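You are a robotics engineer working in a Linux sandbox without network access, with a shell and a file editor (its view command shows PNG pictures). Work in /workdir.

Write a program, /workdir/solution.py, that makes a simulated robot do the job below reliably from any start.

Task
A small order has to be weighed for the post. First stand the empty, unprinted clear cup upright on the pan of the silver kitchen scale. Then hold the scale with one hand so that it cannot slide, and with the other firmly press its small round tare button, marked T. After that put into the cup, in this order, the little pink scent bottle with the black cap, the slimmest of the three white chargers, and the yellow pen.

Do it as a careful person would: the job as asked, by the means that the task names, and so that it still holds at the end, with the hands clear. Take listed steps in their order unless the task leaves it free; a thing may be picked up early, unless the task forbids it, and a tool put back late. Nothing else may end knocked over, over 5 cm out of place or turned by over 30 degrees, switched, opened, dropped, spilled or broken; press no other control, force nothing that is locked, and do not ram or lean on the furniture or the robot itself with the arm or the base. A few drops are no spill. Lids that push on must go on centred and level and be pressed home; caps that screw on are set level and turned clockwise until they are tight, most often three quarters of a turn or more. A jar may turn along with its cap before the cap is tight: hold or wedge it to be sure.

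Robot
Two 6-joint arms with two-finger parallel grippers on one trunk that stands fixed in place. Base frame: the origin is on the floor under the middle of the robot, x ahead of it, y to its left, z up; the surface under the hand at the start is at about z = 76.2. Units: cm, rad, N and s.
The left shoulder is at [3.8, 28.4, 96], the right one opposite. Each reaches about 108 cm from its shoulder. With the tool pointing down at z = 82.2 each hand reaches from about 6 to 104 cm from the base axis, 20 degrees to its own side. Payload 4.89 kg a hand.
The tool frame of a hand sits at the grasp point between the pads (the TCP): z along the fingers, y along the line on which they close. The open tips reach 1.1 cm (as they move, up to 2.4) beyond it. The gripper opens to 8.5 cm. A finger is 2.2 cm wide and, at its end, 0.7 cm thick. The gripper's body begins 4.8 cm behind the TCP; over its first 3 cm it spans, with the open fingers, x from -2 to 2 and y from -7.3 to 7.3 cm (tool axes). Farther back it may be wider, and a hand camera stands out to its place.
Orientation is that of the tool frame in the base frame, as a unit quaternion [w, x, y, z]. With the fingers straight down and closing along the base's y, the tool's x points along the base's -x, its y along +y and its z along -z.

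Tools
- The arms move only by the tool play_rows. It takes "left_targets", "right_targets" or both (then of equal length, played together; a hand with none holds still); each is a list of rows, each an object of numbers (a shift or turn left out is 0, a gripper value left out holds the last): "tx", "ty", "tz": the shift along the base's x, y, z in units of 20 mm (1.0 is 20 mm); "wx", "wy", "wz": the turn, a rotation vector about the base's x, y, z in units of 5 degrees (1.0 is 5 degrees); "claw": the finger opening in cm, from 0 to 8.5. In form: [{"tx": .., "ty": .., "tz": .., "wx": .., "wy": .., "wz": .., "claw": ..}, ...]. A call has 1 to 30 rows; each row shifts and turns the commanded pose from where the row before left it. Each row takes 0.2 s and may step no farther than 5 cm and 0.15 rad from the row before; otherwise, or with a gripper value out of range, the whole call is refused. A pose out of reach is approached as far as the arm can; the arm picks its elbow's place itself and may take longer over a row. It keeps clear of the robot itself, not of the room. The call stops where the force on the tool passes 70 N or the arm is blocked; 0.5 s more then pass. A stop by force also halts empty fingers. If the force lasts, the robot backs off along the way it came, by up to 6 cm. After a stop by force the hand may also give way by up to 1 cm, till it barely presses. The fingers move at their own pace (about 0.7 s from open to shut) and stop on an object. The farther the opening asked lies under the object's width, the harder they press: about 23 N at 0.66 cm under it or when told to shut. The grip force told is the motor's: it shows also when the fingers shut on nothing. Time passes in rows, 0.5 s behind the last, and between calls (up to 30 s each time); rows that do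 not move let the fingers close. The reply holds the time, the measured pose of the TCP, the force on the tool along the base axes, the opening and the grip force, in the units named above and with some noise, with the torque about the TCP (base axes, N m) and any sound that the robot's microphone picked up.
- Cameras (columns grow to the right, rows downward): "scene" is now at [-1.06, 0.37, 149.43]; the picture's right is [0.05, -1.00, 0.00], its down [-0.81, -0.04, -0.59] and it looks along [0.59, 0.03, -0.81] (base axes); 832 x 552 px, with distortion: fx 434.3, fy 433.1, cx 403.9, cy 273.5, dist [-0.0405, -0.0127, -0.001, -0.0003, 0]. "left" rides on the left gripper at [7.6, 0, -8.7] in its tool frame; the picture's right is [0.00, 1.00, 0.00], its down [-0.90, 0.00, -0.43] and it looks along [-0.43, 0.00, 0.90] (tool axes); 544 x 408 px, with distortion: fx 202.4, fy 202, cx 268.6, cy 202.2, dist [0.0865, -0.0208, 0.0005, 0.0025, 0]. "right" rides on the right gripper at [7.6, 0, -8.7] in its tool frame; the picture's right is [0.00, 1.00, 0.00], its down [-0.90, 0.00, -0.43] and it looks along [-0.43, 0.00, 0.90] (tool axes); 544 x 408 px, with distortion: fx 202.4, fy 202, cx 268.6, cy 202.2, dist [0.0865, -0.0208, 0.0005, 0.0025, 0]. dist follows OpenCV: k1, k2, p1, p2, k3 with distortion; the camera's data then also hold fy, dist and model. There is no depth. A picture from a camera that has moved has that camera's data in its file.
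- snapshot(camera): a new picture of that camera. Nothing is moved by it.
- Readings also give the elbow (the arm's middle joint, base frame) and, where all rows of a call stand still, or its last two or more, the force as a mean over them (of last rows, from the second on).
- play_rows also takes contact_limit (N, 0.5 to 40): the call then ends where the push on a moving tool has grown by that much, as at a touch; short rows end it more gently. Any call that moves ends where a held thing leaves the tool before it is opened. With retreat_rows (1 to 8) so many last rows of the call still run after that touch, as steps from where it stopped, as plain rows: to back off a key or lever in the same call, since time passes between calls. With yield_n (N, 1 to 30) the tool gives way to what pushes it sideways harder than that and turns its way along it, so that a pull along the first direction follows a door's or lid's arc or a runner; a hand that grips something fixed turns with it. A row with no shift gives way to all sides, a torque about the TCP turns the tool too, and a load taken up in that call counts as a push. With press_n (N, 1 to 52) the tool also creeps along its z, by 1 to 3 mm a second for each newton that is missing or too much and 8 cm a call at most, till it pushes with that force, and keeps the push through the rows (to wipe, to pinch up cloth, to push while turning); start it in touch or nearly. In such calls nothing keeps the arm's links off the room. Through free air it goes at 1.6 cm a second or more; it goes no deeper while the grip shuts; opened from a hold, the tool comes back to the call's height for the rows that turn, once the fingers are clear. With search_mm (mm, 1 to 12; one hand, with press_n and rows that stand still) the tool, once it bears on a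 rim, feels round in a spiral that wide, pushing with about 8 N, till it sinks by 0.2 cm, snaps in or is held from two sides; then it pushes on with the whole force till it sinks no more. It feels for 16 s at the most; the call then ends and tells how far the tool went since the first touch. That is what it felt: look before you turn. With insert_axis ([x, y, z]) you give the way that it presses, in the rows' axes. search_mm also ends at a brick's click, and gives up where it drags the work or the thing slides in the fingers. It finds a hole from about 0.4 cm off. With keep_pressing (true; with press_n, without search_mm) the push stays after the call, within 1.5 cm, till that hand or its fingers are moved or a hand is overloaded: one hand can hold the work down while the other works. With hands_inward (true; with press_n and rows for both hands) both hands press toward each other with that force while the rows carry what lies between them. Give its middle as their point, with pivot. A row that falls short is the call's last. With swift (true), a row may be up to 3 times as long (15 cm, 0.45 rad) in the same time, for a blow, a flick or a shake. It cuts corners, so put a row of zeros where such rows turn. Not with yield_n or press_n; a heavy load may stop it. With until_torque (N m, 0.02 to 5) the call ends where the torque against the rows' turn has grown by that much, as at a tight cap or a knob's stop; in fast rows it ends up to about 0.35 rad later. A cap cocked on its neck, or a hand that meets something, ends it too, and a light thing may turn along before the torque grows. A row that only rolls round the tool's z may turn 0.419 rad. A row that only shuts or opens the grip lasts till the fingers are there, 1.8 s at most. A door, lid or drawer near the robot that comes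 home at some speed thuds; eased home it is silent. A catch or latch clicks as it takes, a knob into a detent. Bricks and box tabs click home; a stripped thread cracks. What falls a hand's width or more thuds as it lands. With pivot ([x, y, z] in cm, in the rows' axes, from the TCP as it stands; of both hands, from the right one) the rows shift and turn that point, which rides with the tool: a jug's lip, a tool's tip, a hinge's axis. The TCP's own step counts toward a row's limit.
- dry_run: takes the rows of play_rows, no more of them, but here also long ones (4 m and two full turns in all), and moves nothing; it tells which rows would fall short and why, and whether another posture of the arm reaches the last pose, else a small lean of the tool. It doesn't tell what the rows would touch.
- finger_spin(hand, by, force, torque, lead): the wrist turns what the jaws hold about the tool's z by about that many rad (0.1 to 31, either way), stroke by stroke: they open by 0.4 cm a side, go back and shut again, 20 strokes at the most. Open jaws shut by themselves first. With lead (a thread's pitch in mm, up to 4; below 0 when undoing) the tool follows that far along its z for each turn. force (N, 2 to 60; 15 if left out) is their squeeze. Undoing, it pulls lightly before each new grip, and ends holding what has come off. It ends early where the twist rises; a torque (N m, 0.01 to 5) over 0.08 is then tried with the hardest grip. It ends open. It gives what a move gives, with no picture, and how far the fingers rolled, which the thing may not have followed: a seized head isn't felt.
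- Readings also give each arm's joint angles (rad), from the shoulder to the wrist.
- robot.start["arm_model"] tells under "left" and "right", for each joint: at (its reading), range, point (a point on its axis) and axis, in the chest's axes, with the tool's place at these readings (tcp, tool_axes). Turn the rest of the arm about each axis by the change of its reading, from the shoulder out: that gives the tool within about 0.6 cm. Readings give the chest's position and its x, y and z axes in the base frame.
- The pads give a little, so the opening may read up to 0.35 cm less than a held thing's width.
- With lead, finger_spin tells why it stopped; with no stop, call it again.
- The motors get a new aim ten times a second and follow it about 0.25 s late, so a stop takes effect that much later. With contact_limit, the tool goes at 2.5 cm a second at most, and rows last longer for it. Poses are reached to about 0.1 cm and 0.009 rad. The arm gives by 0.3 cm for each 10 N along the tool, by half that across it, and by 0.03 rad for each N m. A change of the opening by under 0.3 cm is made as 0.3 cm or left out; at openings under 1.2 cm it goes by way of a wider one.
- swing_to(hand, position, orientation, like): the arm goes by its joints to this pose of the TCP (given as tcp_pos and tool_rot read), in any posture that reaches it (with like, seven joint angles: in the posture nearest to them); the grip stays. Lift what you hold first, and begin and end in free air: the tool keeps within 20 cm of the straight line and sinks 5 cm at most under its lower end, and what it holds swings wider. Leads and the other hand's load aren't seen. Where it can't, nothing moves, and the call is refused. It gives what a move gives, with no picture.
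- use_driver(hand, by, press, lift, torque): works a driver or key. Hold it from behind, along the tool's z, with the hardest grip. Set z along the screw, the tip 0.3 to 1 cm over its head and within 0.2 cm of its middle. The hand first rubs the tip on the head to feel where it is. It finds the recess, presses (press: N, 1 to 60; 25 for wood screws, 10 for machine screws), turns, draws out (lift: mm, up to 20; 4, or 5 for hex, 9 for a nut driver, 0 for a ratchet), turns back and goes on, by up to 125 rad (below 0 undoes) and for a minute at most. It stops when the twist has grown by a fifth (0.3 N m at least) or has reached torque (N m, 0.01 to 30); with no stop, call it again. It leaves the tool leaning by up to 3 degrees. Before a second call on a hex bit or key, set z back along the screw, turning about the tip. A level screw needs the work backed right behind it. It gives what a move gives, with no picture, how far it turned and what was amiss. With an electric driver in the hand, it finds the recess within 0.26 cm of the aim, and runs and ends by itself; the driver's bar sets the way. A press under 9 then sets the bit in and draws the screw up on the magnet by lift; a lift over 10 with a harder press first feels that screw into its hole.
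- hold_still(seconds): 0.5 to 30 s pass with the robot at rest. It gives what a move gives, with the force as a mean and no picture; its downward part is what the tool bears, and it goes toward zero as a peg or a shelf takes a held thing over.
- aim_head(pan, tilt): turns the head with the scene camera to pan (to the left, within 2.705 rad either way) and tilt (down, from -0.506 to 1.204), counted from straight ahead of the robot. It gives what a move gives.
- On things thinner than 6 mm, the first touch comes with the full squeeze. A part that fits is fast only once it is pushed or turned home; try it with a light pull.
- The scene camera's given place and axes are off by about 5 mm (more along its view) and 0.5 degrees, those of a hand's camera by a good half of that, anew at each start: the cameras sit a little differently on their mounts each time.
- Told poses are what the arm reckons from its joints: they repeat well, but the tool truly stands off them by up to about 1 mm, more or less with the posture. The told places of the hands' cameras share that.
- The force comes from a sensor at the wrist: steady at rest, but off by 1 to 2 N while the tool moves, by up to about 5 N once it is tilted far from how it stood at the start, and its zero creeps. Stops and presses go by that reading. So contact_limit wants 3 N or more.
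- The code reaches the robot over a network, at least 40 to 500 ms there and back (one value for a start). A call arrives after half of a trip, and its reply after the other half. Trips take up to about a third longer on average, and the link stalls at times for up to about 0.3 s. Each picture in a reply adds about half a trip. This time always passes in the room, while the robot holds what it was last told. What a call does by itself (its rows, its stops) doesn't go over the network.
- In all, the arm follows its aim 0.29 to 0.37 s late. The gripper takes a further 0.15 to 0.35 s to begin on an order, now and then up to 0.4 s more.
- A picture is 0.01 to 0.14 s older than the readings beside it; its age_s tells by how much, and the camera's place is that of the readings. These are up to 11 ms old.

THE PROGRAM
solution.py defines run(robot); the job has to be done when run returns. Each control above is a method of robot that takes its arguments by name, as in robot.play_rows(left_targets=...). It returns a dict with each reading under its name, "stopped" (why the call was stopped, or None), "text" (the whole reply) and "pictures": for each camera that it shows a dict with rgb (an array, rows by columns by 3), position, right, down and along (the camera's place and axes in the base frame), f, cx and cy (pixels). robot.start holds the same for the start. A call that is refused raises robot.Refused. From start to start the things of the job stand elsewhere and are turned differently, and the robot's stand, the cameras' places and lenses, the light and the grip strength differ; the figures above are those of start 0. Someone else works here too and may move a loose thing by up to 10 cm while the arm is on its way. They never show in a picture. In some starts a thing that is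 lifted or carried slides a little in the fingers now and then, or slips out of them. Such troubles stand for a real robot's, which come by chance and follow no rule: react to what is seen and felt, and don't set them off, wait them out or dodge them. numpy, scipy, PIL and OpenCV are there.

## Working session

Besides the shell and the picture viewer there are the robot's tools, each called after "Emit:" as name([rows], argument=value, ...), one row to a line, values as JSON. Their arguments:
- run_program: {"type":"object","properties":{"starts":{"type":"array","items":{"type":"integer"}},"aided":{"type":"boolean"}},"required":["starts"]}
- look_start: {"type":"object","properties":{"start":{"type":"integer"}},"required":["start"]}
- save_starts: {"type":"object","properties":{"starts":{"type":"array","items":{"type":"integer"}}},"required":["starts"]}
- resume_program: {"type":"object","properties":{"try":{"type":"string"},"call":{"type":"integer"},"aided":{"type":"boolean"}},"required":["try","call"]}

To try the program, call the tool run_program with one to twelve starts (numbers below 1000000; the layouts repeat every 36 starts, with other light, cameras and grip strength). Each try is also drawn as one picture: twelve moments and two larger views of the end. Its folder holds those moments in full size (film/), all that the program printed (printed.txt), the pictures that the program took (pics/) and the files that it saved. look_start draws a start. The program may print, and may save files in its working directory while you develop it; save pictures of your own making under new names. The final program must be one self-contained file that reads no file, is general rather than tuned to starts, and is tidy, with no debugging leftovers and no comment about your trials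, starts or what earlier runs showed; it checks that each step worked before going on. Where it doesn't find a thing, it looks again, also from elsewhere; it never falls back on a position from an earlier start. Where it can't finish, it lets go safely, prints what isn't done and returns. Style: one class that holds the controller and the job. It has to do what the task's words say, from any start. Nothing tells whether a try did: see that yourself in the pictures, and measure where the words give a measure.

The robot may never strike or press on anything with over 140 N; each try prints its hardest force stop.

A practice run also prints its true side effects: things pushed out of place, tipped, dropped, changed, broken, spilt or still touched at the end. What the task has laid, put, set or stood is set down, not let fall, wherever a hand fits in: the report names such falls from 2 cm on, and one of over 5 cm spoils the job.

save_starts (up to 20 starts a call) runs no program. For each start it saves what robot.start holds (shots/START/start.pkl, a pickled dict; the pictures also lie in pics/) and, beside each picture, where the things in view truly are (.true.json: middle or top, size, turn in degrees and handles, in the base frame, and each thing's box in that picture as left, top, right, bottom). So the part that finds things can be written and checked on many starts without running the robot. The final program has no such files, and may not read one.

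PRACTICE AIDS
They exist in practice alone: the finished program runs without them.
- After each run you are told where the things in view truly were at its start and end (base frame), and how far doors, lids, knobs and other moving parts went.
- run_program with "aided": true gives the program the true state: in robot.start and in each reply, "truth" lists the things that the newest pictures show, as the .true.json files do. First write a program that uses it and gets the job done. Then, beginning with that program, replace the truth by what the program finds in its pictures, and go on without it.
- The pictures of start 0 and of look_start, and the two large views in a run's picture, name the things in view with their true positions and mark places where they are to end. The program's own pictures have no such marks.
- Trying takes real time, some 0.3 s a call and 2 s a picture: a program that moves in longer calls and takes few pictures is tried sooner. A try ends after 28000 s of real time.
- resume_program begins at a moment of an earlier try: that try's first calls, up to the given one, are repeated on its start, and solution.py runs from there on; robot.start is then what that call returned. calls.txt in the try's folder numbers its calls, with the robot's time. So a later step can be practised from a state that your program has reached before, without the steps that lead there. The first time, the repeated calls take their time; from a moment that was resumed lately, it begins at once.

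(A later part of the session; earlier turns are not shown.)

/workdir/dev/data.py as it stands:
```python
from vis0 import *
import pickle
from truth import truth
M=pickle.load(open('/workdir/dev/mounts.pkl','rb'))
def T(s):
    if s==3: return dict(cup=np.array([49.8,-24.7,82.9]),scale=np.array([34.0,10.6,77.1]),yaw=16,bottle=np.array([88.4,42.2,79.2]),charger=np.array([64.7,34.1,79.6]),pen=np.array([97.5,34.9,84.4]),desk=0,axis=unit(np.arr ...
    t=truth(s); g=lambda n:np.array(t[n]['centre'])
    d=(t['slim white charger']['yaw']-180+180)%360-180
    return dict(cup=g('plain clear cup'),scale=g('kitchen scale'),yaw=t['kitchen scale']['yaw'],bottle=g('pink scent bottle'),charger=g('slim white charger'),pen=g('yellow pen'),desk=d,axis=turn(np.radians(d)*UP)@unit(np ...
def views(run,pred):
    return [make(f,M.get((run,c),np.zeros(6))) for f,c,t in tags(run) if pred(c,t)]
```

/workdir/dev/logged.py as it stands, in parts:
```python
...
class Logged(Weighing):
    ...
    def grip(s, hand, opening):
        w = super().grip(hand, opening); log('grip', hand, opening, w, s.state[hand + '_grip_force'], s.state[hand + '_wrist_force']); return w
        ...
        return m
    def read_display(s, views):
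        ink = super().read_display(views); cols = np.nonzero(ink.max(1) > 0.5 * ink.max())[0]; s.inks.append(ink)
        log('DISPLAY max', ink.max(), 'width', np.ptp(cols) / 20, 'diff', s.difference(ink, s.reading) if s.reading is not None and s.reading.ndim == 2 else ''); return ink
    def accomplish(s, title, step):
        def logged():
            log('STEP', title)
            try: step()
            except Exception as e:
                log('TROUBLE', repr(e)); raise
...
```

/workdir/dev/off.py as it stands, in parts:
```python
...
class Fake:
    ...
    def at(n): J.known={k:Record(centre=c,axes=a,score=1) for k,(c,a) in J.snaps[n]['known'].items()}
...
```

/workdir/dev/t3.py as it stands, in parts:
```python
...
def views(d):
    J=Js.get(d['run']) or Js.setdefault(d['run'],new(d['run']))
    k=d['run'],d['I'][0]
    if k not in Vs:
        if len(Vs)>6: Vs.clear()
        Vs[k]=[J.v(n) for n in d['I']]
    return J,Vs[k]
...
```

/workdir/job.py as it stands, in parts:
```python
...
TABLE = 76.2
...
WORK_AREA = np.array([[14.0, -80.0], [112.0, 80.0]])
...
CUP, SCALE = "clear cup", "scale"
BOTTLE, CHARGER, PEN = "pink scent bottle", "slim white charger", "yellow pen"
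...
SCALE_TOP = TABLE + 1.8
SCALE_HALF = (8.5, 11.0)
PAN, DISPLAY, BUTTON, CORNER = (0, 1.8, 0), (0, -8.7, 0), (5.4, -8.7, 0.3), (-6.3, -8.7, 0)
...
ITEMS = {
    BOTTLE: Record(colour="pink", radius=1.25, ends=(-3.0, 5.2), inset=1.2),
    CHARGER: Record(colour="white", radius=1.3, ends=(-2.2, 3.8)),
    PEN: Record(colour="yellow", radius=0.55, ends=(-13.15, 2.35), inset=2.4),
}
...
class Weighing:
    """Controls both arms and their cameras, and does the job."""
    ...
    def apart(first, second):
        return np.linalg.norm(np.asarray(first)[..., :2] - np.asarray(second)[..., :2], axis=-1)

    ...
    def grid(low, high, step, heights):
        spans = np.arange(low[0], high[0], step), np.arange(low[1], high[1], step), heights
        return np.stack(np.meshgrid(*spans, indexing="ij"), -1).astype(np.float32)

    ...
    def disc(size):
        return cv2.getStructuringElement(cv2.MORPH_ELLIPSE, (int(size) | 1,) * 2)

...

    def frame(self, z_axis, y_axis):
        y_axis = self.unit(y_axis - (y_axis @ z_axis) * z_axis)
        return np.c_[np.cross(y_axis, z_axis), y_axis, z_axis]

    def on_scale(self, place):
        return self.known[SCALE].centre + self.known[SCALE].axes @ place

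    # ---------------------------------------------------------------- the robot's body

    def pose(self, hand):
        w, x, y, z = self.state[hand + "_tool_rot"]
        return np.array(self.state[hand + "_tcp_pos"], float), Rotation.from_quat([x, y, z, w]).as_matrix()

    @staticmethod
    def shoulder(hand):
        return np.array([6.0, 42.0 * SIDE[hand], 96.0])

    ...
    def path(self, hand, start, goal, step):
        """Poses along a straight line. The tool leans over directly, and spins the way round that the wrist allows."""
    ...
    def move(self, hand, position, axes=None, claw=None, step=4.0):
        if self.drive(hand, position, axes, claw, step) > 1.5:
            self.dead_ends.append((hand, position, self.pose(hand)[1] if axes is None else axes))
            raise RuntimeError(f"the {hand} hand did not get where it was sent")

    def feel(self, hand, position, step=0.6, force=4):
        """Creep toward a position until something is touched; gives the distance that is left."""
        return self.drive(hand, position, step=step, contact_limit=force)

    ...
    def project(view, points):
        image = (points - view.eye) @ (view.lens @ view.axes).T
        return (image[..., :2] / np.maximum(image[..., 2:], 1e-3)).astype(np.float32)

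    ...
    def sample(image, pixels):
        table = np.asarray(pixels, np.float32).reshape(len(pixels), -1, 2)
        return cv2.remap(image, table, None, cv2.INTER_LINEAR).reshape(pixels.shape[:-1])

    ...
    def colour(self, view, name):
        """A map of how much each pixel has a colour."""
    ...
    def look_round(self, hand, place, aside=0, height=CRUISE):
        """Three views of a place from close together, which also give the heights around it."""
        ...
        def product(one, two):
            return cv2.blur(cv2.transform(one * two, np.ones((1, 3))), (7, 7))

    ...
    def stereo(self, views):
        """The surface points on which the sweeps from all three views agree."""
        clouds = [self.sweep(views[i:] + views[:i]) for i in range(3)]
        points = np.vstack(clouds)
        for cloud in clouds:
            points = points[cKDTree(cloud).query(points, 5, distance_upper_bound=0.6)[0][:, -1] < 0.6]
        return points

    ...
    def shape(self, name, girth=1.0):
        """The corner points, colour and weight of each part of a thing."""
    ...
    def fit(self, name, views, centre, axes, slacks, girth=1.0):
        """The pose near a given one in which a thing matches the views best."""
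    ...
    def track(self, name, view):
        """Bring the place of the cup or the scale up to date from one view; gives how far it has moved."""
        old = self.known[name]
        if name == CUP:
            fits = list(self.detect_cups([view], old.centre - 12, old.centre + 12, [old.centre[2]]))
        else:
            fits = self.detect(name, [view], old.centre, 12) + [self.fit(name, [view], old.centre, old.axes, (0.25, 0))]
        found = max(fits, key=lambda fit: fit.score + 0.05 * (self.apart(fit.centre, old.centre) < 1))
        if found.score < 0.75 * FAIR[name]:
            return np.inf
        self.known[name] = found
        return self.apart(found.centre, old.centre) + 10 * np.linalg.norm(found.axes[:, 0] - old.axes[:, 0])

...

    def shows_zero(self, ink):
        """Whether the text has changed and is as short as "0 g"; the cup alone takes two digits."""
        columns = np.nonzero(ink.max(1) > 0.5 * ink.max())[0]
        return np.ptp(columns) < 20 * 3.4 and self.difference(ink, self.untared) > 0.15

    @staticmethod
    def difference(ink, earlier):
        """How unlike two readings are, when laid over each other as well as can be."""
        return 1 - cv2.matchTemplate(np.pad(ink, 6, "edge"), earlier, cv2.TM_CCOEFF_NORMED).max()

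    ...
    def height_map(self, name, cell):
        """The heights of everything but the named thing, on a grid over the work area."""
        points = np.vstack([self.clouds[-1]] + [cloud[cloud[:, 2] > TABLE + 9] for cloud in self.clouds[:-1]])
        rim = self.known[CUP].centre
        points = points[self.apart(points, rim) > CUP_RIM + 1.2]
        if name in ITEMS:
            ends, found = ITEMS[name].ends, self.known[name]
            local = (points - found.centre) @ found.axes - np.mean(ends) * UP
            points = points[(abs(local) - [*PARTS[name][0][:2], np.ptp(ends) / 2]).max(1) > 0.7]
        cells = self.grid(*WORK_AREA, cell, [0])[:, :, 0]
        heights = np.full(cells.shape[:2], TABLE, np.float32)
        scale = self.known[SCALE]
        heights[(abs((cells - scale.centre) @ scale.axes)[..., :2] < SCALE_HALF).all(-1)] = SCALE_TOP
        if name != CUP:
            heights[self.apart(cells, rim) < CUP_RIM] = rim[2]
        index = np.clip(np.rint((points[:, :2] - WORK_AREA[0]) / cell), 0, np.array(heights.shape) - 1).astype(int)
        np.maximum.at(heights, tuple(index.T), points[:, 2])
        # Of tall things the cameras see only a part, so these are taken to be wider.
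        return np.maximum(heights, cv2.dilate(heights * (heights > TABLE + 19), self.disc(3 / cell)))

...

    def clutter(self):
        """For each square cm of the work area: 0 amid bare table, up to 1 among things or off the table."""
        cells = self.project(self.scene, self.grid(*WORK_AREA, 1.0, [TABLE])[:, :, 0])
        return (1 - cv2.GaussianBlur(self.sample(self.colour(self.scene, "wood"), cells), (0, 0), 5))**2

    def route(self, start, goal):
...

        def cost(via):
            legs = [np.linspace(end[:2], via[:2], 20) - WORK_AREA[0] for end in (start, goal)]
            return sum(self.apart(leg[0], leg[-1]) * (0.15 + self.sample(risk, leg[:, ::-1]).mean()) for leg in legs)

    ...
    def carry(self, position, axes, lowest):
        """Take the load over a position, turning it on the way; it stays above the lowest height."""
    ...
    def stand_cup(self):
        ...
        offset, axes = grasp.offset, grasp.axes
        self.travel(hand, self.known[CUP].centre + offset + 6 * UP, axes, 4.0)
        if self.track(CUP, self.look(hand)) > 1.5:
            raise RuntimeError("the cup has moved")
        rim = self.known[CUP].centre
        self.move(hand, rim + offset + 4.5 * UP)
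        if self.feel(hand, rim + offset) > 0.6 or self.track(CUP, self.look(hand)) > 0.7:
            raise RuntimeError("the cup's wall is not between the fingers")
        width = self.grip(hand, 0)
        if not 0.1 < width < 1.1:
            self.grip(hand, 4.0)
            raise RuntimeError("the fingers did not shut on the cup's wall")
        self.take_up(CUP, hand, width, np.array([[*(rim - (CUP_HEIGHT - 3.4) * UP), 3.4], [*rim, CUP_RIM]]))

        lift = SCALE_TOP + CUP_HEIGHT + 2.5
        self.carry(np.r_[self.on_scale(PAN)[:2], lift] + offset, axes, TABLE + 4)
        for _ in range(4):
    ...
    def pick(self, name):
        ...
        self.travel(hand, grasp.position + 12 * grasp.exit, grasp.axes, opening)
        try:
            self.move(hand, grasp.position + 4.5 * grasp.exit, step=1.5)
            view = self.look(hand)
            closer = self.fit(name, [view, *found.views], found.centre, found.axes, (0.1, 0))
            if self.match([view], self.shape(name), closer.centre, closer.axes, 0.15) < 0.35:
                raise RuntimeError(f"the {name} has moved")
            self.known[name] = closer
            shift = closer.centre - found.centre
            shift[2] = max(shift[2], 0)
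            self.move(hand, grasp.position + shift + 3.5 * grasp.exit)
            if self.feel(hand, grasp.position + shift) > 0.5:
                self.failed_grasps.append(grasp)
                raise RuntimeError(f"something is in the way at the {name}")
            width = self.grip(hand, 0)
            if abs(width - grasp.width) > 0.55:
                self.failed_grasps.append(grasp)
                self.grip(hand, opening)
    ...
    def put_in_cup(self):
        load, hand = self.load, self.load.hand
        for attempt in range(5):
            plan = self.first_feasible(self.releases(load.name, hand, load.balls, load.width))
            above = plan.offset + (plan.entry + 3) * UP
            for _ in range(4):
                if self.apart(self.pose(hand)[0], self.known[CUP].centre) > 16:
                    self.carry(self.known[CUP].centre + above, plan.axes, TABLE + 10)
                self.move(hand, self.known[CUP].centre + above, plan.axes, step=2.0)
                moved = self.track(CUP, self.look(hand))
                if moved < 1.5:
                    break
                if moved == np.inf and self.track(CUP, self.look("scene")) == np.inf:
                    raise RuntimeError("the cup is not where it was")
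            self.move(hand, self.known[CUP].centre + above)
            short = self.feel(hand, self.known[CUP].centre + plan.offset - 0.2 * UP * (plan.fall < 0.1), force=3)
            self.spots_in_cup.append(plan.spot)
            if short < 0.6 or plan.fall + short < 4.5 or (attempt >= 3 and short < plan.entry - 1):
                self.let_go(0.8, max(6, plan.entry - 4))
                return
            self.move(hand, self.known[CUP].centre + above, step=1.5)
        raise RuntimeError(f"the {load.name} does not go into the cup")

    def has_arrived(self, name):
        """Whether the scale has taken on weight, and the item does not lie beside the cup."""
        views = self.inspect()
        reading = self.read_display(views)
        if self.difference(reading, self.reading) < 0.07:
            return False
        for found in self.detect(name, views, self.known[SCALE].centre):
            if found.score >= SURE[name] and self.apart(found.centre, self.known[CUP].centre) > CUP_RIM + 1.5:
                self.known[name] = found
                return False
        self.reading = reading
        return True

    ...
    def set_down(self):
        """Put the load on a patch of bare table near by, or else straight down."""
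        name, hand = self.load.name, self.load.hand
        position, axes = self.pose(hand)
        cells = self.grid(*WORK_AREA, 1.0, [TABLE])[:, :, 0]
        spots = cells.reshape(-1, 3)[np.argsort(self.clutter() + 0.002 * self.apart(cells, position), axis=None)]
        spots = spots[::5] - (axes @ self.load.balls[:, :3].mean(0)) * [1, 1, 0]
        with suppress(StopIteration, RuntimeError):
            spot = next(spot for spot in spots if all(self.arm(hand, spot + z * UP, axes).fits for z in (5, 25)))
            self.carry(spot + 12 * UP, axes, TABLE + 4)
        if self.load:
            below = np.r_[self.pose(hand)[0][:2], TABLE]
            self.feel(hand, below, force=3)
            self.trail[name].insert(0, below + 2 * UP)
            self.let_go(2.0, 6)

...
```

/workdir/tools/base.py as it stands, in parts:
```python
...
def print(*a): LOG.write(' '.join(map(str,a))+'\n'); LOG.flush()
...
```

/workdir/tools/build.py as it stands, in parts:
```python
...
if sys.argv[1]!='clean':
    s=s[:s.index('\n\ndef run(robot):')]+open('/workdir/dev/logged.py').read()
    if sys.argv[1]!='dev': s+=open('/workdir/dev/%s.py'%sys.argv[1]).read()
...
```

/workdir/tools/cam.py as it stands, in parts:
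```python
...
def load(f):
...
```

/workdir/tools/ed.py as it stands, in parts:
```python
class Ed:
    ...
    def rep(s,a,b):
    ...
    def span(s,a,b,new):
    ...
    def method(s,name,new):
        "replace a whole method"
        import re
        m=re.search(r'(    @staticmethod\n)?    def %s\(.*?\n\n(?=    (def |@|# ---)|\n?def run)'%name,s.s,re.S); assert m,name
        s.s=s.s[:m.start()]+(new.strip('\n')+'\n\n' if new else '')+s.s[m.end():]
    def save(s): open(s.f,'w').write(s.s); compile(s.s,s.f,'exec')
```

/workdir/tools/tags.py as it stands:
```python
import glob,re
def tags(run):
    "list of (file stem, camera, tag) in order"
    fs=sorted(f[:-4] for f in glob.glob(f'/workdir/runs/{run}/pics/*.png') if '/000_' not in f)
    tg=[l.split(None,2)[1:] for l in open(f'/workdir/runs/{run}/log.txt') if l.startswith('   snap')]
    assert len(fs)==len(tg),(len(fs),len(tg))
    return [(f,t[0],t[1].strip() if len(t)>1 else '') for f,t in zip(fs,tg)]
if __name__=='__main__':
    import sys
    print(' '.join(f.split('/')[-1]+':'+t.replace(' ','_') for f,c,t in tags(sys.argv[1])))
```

View /tmp/b.png

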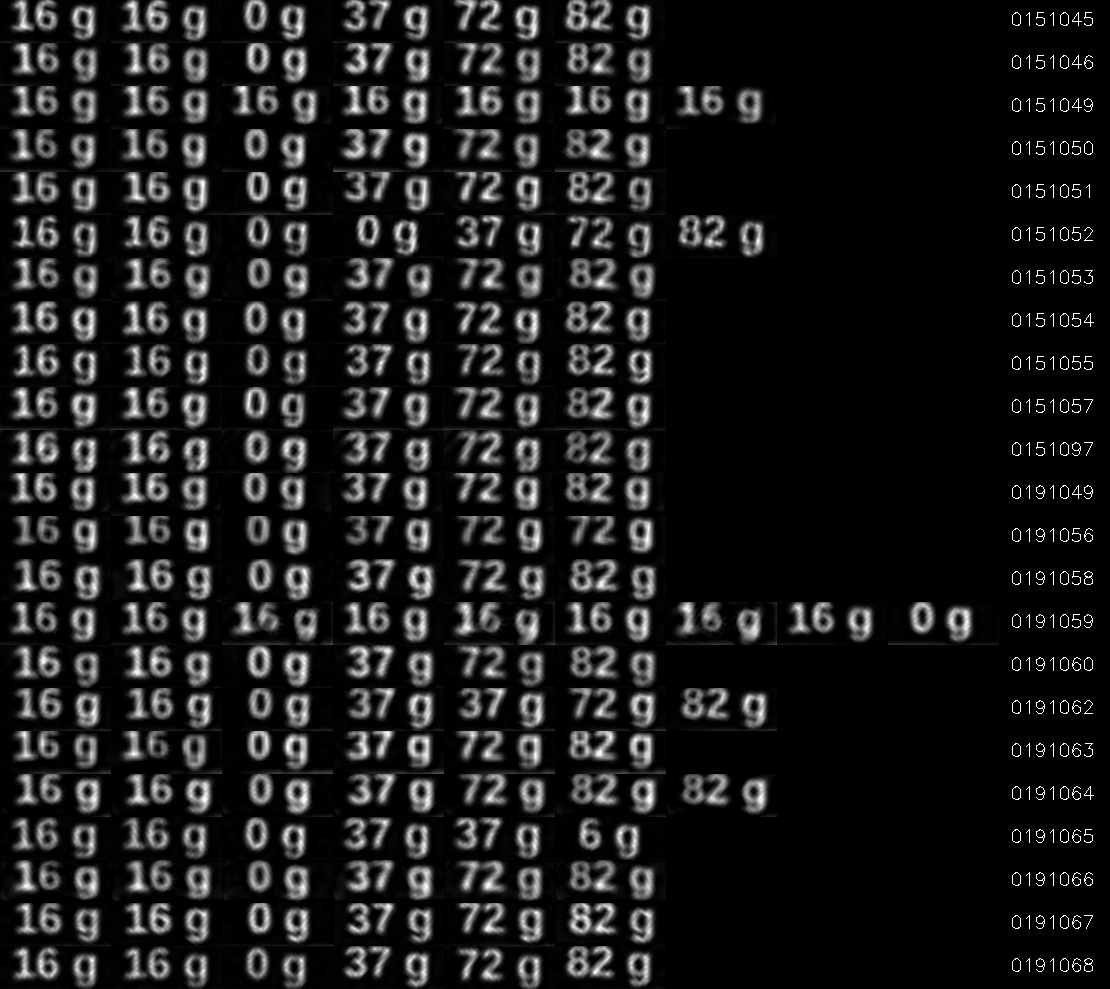

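```bash
cd /workdir/dev; export OMP_NUM_THREADS=1 OPENBLAS_NUM_THREADS=1; cat > t17.py <<'EOF'
from off import *
out={k:v for k,v in pickle.load(open('inks.pkl','rb')).items() if v}
lab={'015_start1049':[16]*7,'015_start1052':[16,16,0,0,37,72,82],'019_start1056':[16,16,0,37,72,72],'019_start1059':[16]*8+[0,37,72,82],'019_start1062':[16,16,0,37,37,72,82],'019_start1064':[16,16,0,37,72,82,82],'019_start1065':[16,16,0,37,37,6]}
R=[(run,l,max(v,key=lambda i:i.sum())) for run,L in out.items() for l,(n,t,v) in zip(lab.get(run,[16,16,0,37,72,82]),L)]
def d0(a,b): return Weighing.difference(a,b)
def d1(ink,earlier,w=20,reg=.2):
    padded=np.pad(ink,8,'edge'); x,y=cv2.minMaxLoc(cv2.matchTemplate(padded,earlier,cv2.TM_CCOEFF_NORMED))[3]
    ink=padded[y:y+earlier.shape[0],x:x+earlier.shape[1]]
    a,b=ink/ink.max(),earlier/earlier.max()
    ab,aa,bb=(ndimage.uniform_filter1d(p.sum(1),w) for p in (a*b,a*a,b*b))
    return ((np.sqrt(aa*bb)-ab)/(np.sqrt(aa*bb)+reg*aa.max())).max()
def d2(ink,earlier,w=22):
    padded=np.pad(ink,8,'edge'); res=[]
    cols=np.nonzero(earlier.max(1)>.5*earlier.max())[0]
    for r in range(cols[0],cols[-1]-w+2,3):
        res.append(cv2.matchTemplate(padded[r:r+w+16],earlier[r:r+w],cv2.TM_CCOEFF_NORMED).max())
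    return 1-min(res)
for nm,f in (('d0',d0),('d1',d1),('d2',d2),('d2w16',lambda a,b:d2(a,b,16)),('d2w28',lambda a,b:d2(a,b,28))):
    S={}
    for (r1,l1,a),(r2,l2,b) in itertools.permutations(R,2):
        if l1==l2: S.setdefault(('same',r1==r2),[]).append(f(a,b))
        elif (l2,l1) in ((16,0),(0,37),(37,72),(72,82)): S.setdefault((f'{l2}-{l1}',r1==r2),[]).append(f(a,b))
    print(nm)
    for k in sorted(S): print('   ',k,len(S[k]),np.percentile(S[k],[0,2,50,90,98,100]))
for run,l,a in R:
    c=np.nonzero(a.max(1)>.5*a.max())[0]
    if (l==0)!=(np.ptp(c)<68): print('width',run,l,np.ptp(c)/20)
print(np.percentile([a.max() for _,_,a in R],[0,5,50]), [ (l,np.ptp(np.nonzero(a.max(1)>.5*a.max())[0])/20) for _,l,a in R if l==0])
EOF
python t17.py
```

```text
d0
    ('0-37', False) 527 [0.37 0.41 0.66 0.73 0.75 0.77]
    ('0-37', True) 25 [0.57 0.59 0.65 0.72 0.73 0.73]
    ('16-0', False) 1259 [0.27 0.32 0.67 0.72 0.74 0.77]
    ('16-0', True) 52 [0.57 0.65 0.69 0.73 0.74 0.76]
    ('37-72', False) 505 [0.12 0.14 0.18 0.2  0.22 0.25]
    ('37-72', True) 23 [0.1  0.1  0.16 0.2  0.22 0.22]
    ('72-82', False) 441 [0.1  0.11 0.15 0.19 0.2  0.21]
    ('72-82', True) 21 [0.1  0.1  0.14 0.18 0.19 0.19]
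    ('same', False) 4982 [0.01 0.02 0.04 0.06 0.1  0.14]
    ('same', True) 150 [0.   0.01 0.02 0.08 0.09 0.09]
d1
    ('0-37', False) 527 [0.37 0.4  0.53 0.59 0.61 0.64]
    ('0-37', True) 25 [0.42 0.44 0.55 0.58 0.6  0.6 ]
    ('16-0', False) 1259 [0.25 0.32 0.53 0.59 0.62 0.65]
    ('16-0', True) 52 [0.44 0.45 0.55 0.59 0.65 0.65]
    ('37-72', False) 505 [0.14 0.15 0.19 0.23 0.25 0.28]
    ('37-72', True) 23 [0.14 0.14 0.19 0.22 0.24 0.24]
    ('72-82', False) 441 [0.16 0.17 0.22 0.25 0.27 0.29]
    ('72-82', True) 21 [0.16 0.17 0.21 0.26 0.27 0.28]
    ('same', False) 4982 [0.01 0.01 0.02 0.04 0.07 0.1 ]
    ('same', True) 150 [0.   0.   0.02 0.05 0.07 0.08]
d2
    ('0-37', False) 527 [0.36 0.4  0.55 0.88 0.94 1.03]
    ('0-37', True) 25 [0.46 0.46 0.56 0.62 0.63 0.63]
    ('16-0', False) 1259 [0.33 0.38 0.58 0.84 0.89 0.96]
    ('16-0', True) 52 [0.51 0.52 0.61 0.73 0.77 0.77]
    ('37-72', False) 505 [0.2  0.26 0.35 0.41 0.49 0.53]
    ('37-72', True) 23 [0.21 0.22 0.33 0.41 0.46 0.47]
    ('72-82', False) 441 [0.18 0.22 0.43 0.53 0.57 0.63]
    ('72-82', True) 21 [0.33 0.33 0.43 0.52 0.55 0.56]
    ('same', False) 4982 [0.02 0.03 0.06 0.1  0.16 0.26]
    ('same', True) 150 [0.01 0.01 0.04 0.13 0.14 0.14]
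d2w16
    ('0-37', False) 527 [0.29 0.34 0.79 0.92 0.99 1.09]
    ('0-37', True) 25 [0.57 0.63 0.85 0.91 0.96 0.98]
    ('16-0', False) 1259 [0.28 0.33 0.62 0.77 0.85 0.93]
    ('16-0', True) 52 [0.41 0.44 0.66 0.74 0.8  0.8 ]
    ('37-72', False) 505 [0.23 0.26 0.38 0.44 0.5  0.54]
    ('37-72', True) 23 [0.25 0.25 0.35 0.44 0.47 0.49]
    ('72-82', False) 441 [0.28 0.34 0.42 0.5  0.54 0.59]
    ('72-82', True) 21 [0.38 0.38 0.41 0.48 0.5  0.51]
    ('same', False) 4982 [0.03 0.04 0.08 0.14 0.31 0.46]
    ('same', True) 150 [0.01 0.02 0.05 0.25 0.34 0.38]
d2w28
    ('0-37', False) 527 [0.35 0.38 0.51 0.86 0.91 1.  ]
    ('0-37', True) 25 [0.39 0.41 0.48 0.55 0.58 0.59]
    ('16-0', False) 1259 [0.36 0.41 0.59 0.91 0.97 1.06]
    ('16-0', True) 52 [0.5  0.52 0.63 0.73 0.78 0.81]
    ('37-72', False) 505 [0.23 0.27 0.36 0.42 0.49 0.55]
    ('37-72', True) 23 [0.24 0.25 0.33 0.43 0.48 0.49]
    ('72-82', False) 441 [0.16 0.19 0.33 0.42 0.45 0.5 ]
    ('72-82', True) 21 [0.23 0.23 0.31 0.44 0.46 0.46]
    ('same', False) 4982 [0.02 0.03 0.05 0.09 0.15 0.23]
    ('same', True) 150 [0.01 0.01 0.03 0.12 0.13 0.14]
width 019_start1065 6 2.8
[0.28 0.31 0.44] [(0, np.float64(2.8)), (0, np.float64(2.8)), (0, np.float64(2.8)), (0, np.float64(2.8)), (0, np.float64(2.8)), (0, np.float64(2.85)), (0, np.float64(2.75)), (0, np.float64(2.85)), (0, np.float64(2.8)), (0, np.float64(2.8)), (0, np.float64(2.85)), (0, np.float64(2.8)), (0, np.float64(2.8)), (0, np.float64(2.9)), (0, np.float64(2.85)), (0, np.float64(2.9)), (0, np.float64(2.8)), (0, np.float64(2.85)), (0, np.float64(2.85)), (0, np.float64(2.8)), (0, np.float64(2.8)), (0, np.float64(2.8)), (0, np.float64(2.75))]
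```

```bash
cd /workdir; python - <<'EOF'
import sys; sys.path.insert(0,'tools')
from ed import Ed
e=Ed()
e.method('read_display','''
    def ink(self, view):
        """The text on the display, seen squarely, with 20 pixels to the cm; the first index runs along the text."""
        patch = self.grid((-2.75, -1.0), (2.76, 1.16), 0.05, [0])[:, :, 0] + DISPLAY
        scale = self.fit(SCALE, [view], self.known[SCALE].centre, self.known[SCALE].axes, (0,))
        light = self.sample(self.colour(view, "light"), self.project(view, scale.centre + patch @ scale.axes.T))
        return cv2.morphologyEx(light, cv2.MORPH_BLACKHAT, self.disc(23))

    def read_display(self, views):
        """The clearest picture of the display's text; where glare washes it out, it is looked at from the side."""
        best = max(map(self.ink, views), key=np.sum)
        for shift in (12, -12):
            if min(half.max() for half in np.array_split(best, 2)) > 0.24:
                break
            further = self.look_round(views[0].camera, self.on_scale(DISPLAY) + shift * views[0].axes[0] * [1, 1, 0])
            best = max([best, *map(self.ink, further)], key=np.sum)
        return best
''')
e.method('shows_zero','''
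    def shows_zero(self, ink):
        """Whether the text has changed and is as short as "0 g"; the cup alone takes two digits."""
        columns = np.nonzero(ink.max(1) > 0.5 * ink.max())[0]
        return np.ptp(columns) < 20 * 3.4 and self.differ(ink, self.untared)
''')
e.method('difference','''
    @staticmethod
    def differ(ink, earlier):
        """Whether two readings are unlike in any one character, when laid over each other as well as can be."""
        padded = np.pad(ink, 8, "edge")
        x, y = cv2.minMaxLoc(cv2.matchTemplate(padded, earlier, cv2.TM_CCOEFF_NORMED))[3]
        new, old = padded[y:y + ink.shape[0], x:x + ink.shape[1]] / ink.max(), earlier / earlier.max()
        shared, of_new, of_old = (ndimage.uniform_filter1d(product.sum(1), 20) for product in (new * old, new**2, old**2))
        most = np.sqrt(abs(of_new * of_old))
        return ((most - shared) / (most + 0.2 * of_new.max())).max() > 0.11
''')
e.rep("if self.difference(reading, self.reading) < 0.07:","if not self.differ(reading, self.reading):")
e.rep('''        found = max(fits, key=lambda fit: fit.score + 0.05 * (self.apart(fit.centre, old.centre) < 1))
''','''
        def turned(fit):
            return np.linalg.norm(fit.axes[:, 0] - old.axes[:, 0])

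        found = max(fits, key=lambda fit: fit.score + 0.05 * (self.apart(fit.centre, old.centre) < 1) - 0.2 * turned(fit))
''')
e.rep("10 * np.linalg.norm(found.axes[:, 0] - old.axes[:, 0])","10 * turned(found)")
e.rep('''                if self.apart(self.pose(hand)[0], self.known[CUP].centre) > 16:
                    self.carry(self.known[CUP].centre + above, plan.axes, TABLE + 10)
''','''                self.carry(self.known[CUP].centre + above, plan.axes, TABLE + 10)
''')
e.span('''    def clutter(self):''','''        def cost(via):''','''    def bare_table(self):
        """For each square cm of the work area, how much it looks like bare wood."""
        cells = self.grid(*WORK_AREA, 1.0, [TABLE])[:, :, 0]
        return self.sample(self.colour(self.scene, "wood"), self.project(self.scene, cells))

    def route(self, start, goal):
        """The point to go by so that a load stays over bare table as far as may be, and away from the table's edge."""
        cells = self.grid(*WORK_AREA, 1.0, [TABLE])[:, :, 0]
        bare = np.maximum(self.bare_table(), self.over_scale(cells))
        void = (1 - bare) * (cKDTree(np.vstack(self.clouds)[:, :2]).query(cells[..., :2])[0] > 2.5)
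        risk = cv2.GaussianBlur(1 - bare, (0, 0), 5)**2 + 5 * cv2.GaussianBlur(void, (0, 0), 6)

''')
e.rep('''        spots = cells.reshape(-1, 3)[np.argsort(self.clutter() + 0.002 * self.apart(cells, position), axis=None)]
''','''        costs = 0.005 * self.apart(cells, position) - cv2.GaussianBlur(self.bare_table(), (0, 0), 6)
        spots = cells.reshape(-1, 3)[np.argsort(costs + self.over_scale(cells), axis=None)]
''')
e.rep('''        scale = self.known[SCALE]
        heights[(abs((cells - scale.centre) @ scale.axes)[..., :2] < SCALE_HALF).all(-1)] = SCALE_TOP
''','''        heights[self.over_scale(cells)] = SCALE_TOP
''')
e.rep('''    # ---------------------------------------------------------------- the robot's body
''','''    def over_scale(self, points):
        return (abs((points - self.known[SCALE].centre) @ self.known[SCALE].axes)[..., :2] < SCALE_HALF).all(-1)

    # ---------------------------------------------------------------- the robot's body
''')
e.span('''            shift = closer.centre - found.centre
''','''            width = self.grip(hand, 0)''','''            position = grasp.position + (closer.centre - found.centre) * [1, 1, 0]
            self.move(hand, position + 3.5 * grasp.exit)
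            # The charger is low, so the fingers feel their way on down to what it lies on.
            further = 0.7 * (name == CHARGER)
            short = self.feel(hand, position - further * grasp.exit)
            if short > further + 0.5:
                self.failed_grasps.append(grasp)
                raise RuntimeError(f"something is in the way at the {name}")
            if further and self.state["stopped"]:
                self.move(hand, self.pose(hand)[0] + 0.35 * grasp.exit)
''')
e.save()
e=Ed('/workdir/dev/logged.py')
e.rep("s.difference(ink, s.reading)","s.differ(ink, s.reading)")
e.save()
EOF
cd dev; export OMP_NUM_THREADS=1 OPENBLAS_NUM_THREADS=1; cat > t14.py <<'EOF'
from off import *
ims=[]
for run in ['019_start1065','019_start1063','019_start1056','019_start1067','019_start1049','015_start1097']:
    J=new(run); J.clouds=[]; marks=[]
    I=J.idx('look_round')[::3]; I=[n for n in I if n>=J.idx('stand_cup/inspect')[0]]; P=J.idx('add/pick/overview'); P=[n for n in P if 'seek' not in J.snaps[n]['tag']][:3]; H=[n for n in J.idx('add/pick') if J.snaps[n]['tag'].endswith('pick')]
    top=None
    for h in H[:3]:
        J.scene=J.v(max(p for p in P if p<h))
        while I and I[0]<h: n=I.pop(0); J.clouds.append(J.stereo([J.v(n+i) for i in range(3)]))
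        J.at(h); name=[k for k in J.known if k in ITEMS][-1]; a,b=J.known[name].centre,J.known[CUP].centre; via=J.route(a,b)
        if top is None:
            cells=J.project(J.scene,J.grid(*WORK_AREA,.25,[TABLE])[:,:,0]); top=cv2.remap(J.scene.rgb,cells,None,cv2.INTER_LINEAR)[...,::-1].copy()
        cv2.polylines(top,[np.array([((p[:2]-WORK_AREA[0])*4)[::-1] for p in (a,via,b)],np.int32)],False,(0,255,0),2)
    ims.append(top[::-1,::-1][:,60:560])
cv2.imwrite('/tmp/c.png',np.vstack([np.hstack(ims[:3]),np.hstack(ims[3:])]))
EOF
time python t14.py
```

```text
real	2m2.571s
user	2m18.352s
sys	0m17.711s
```

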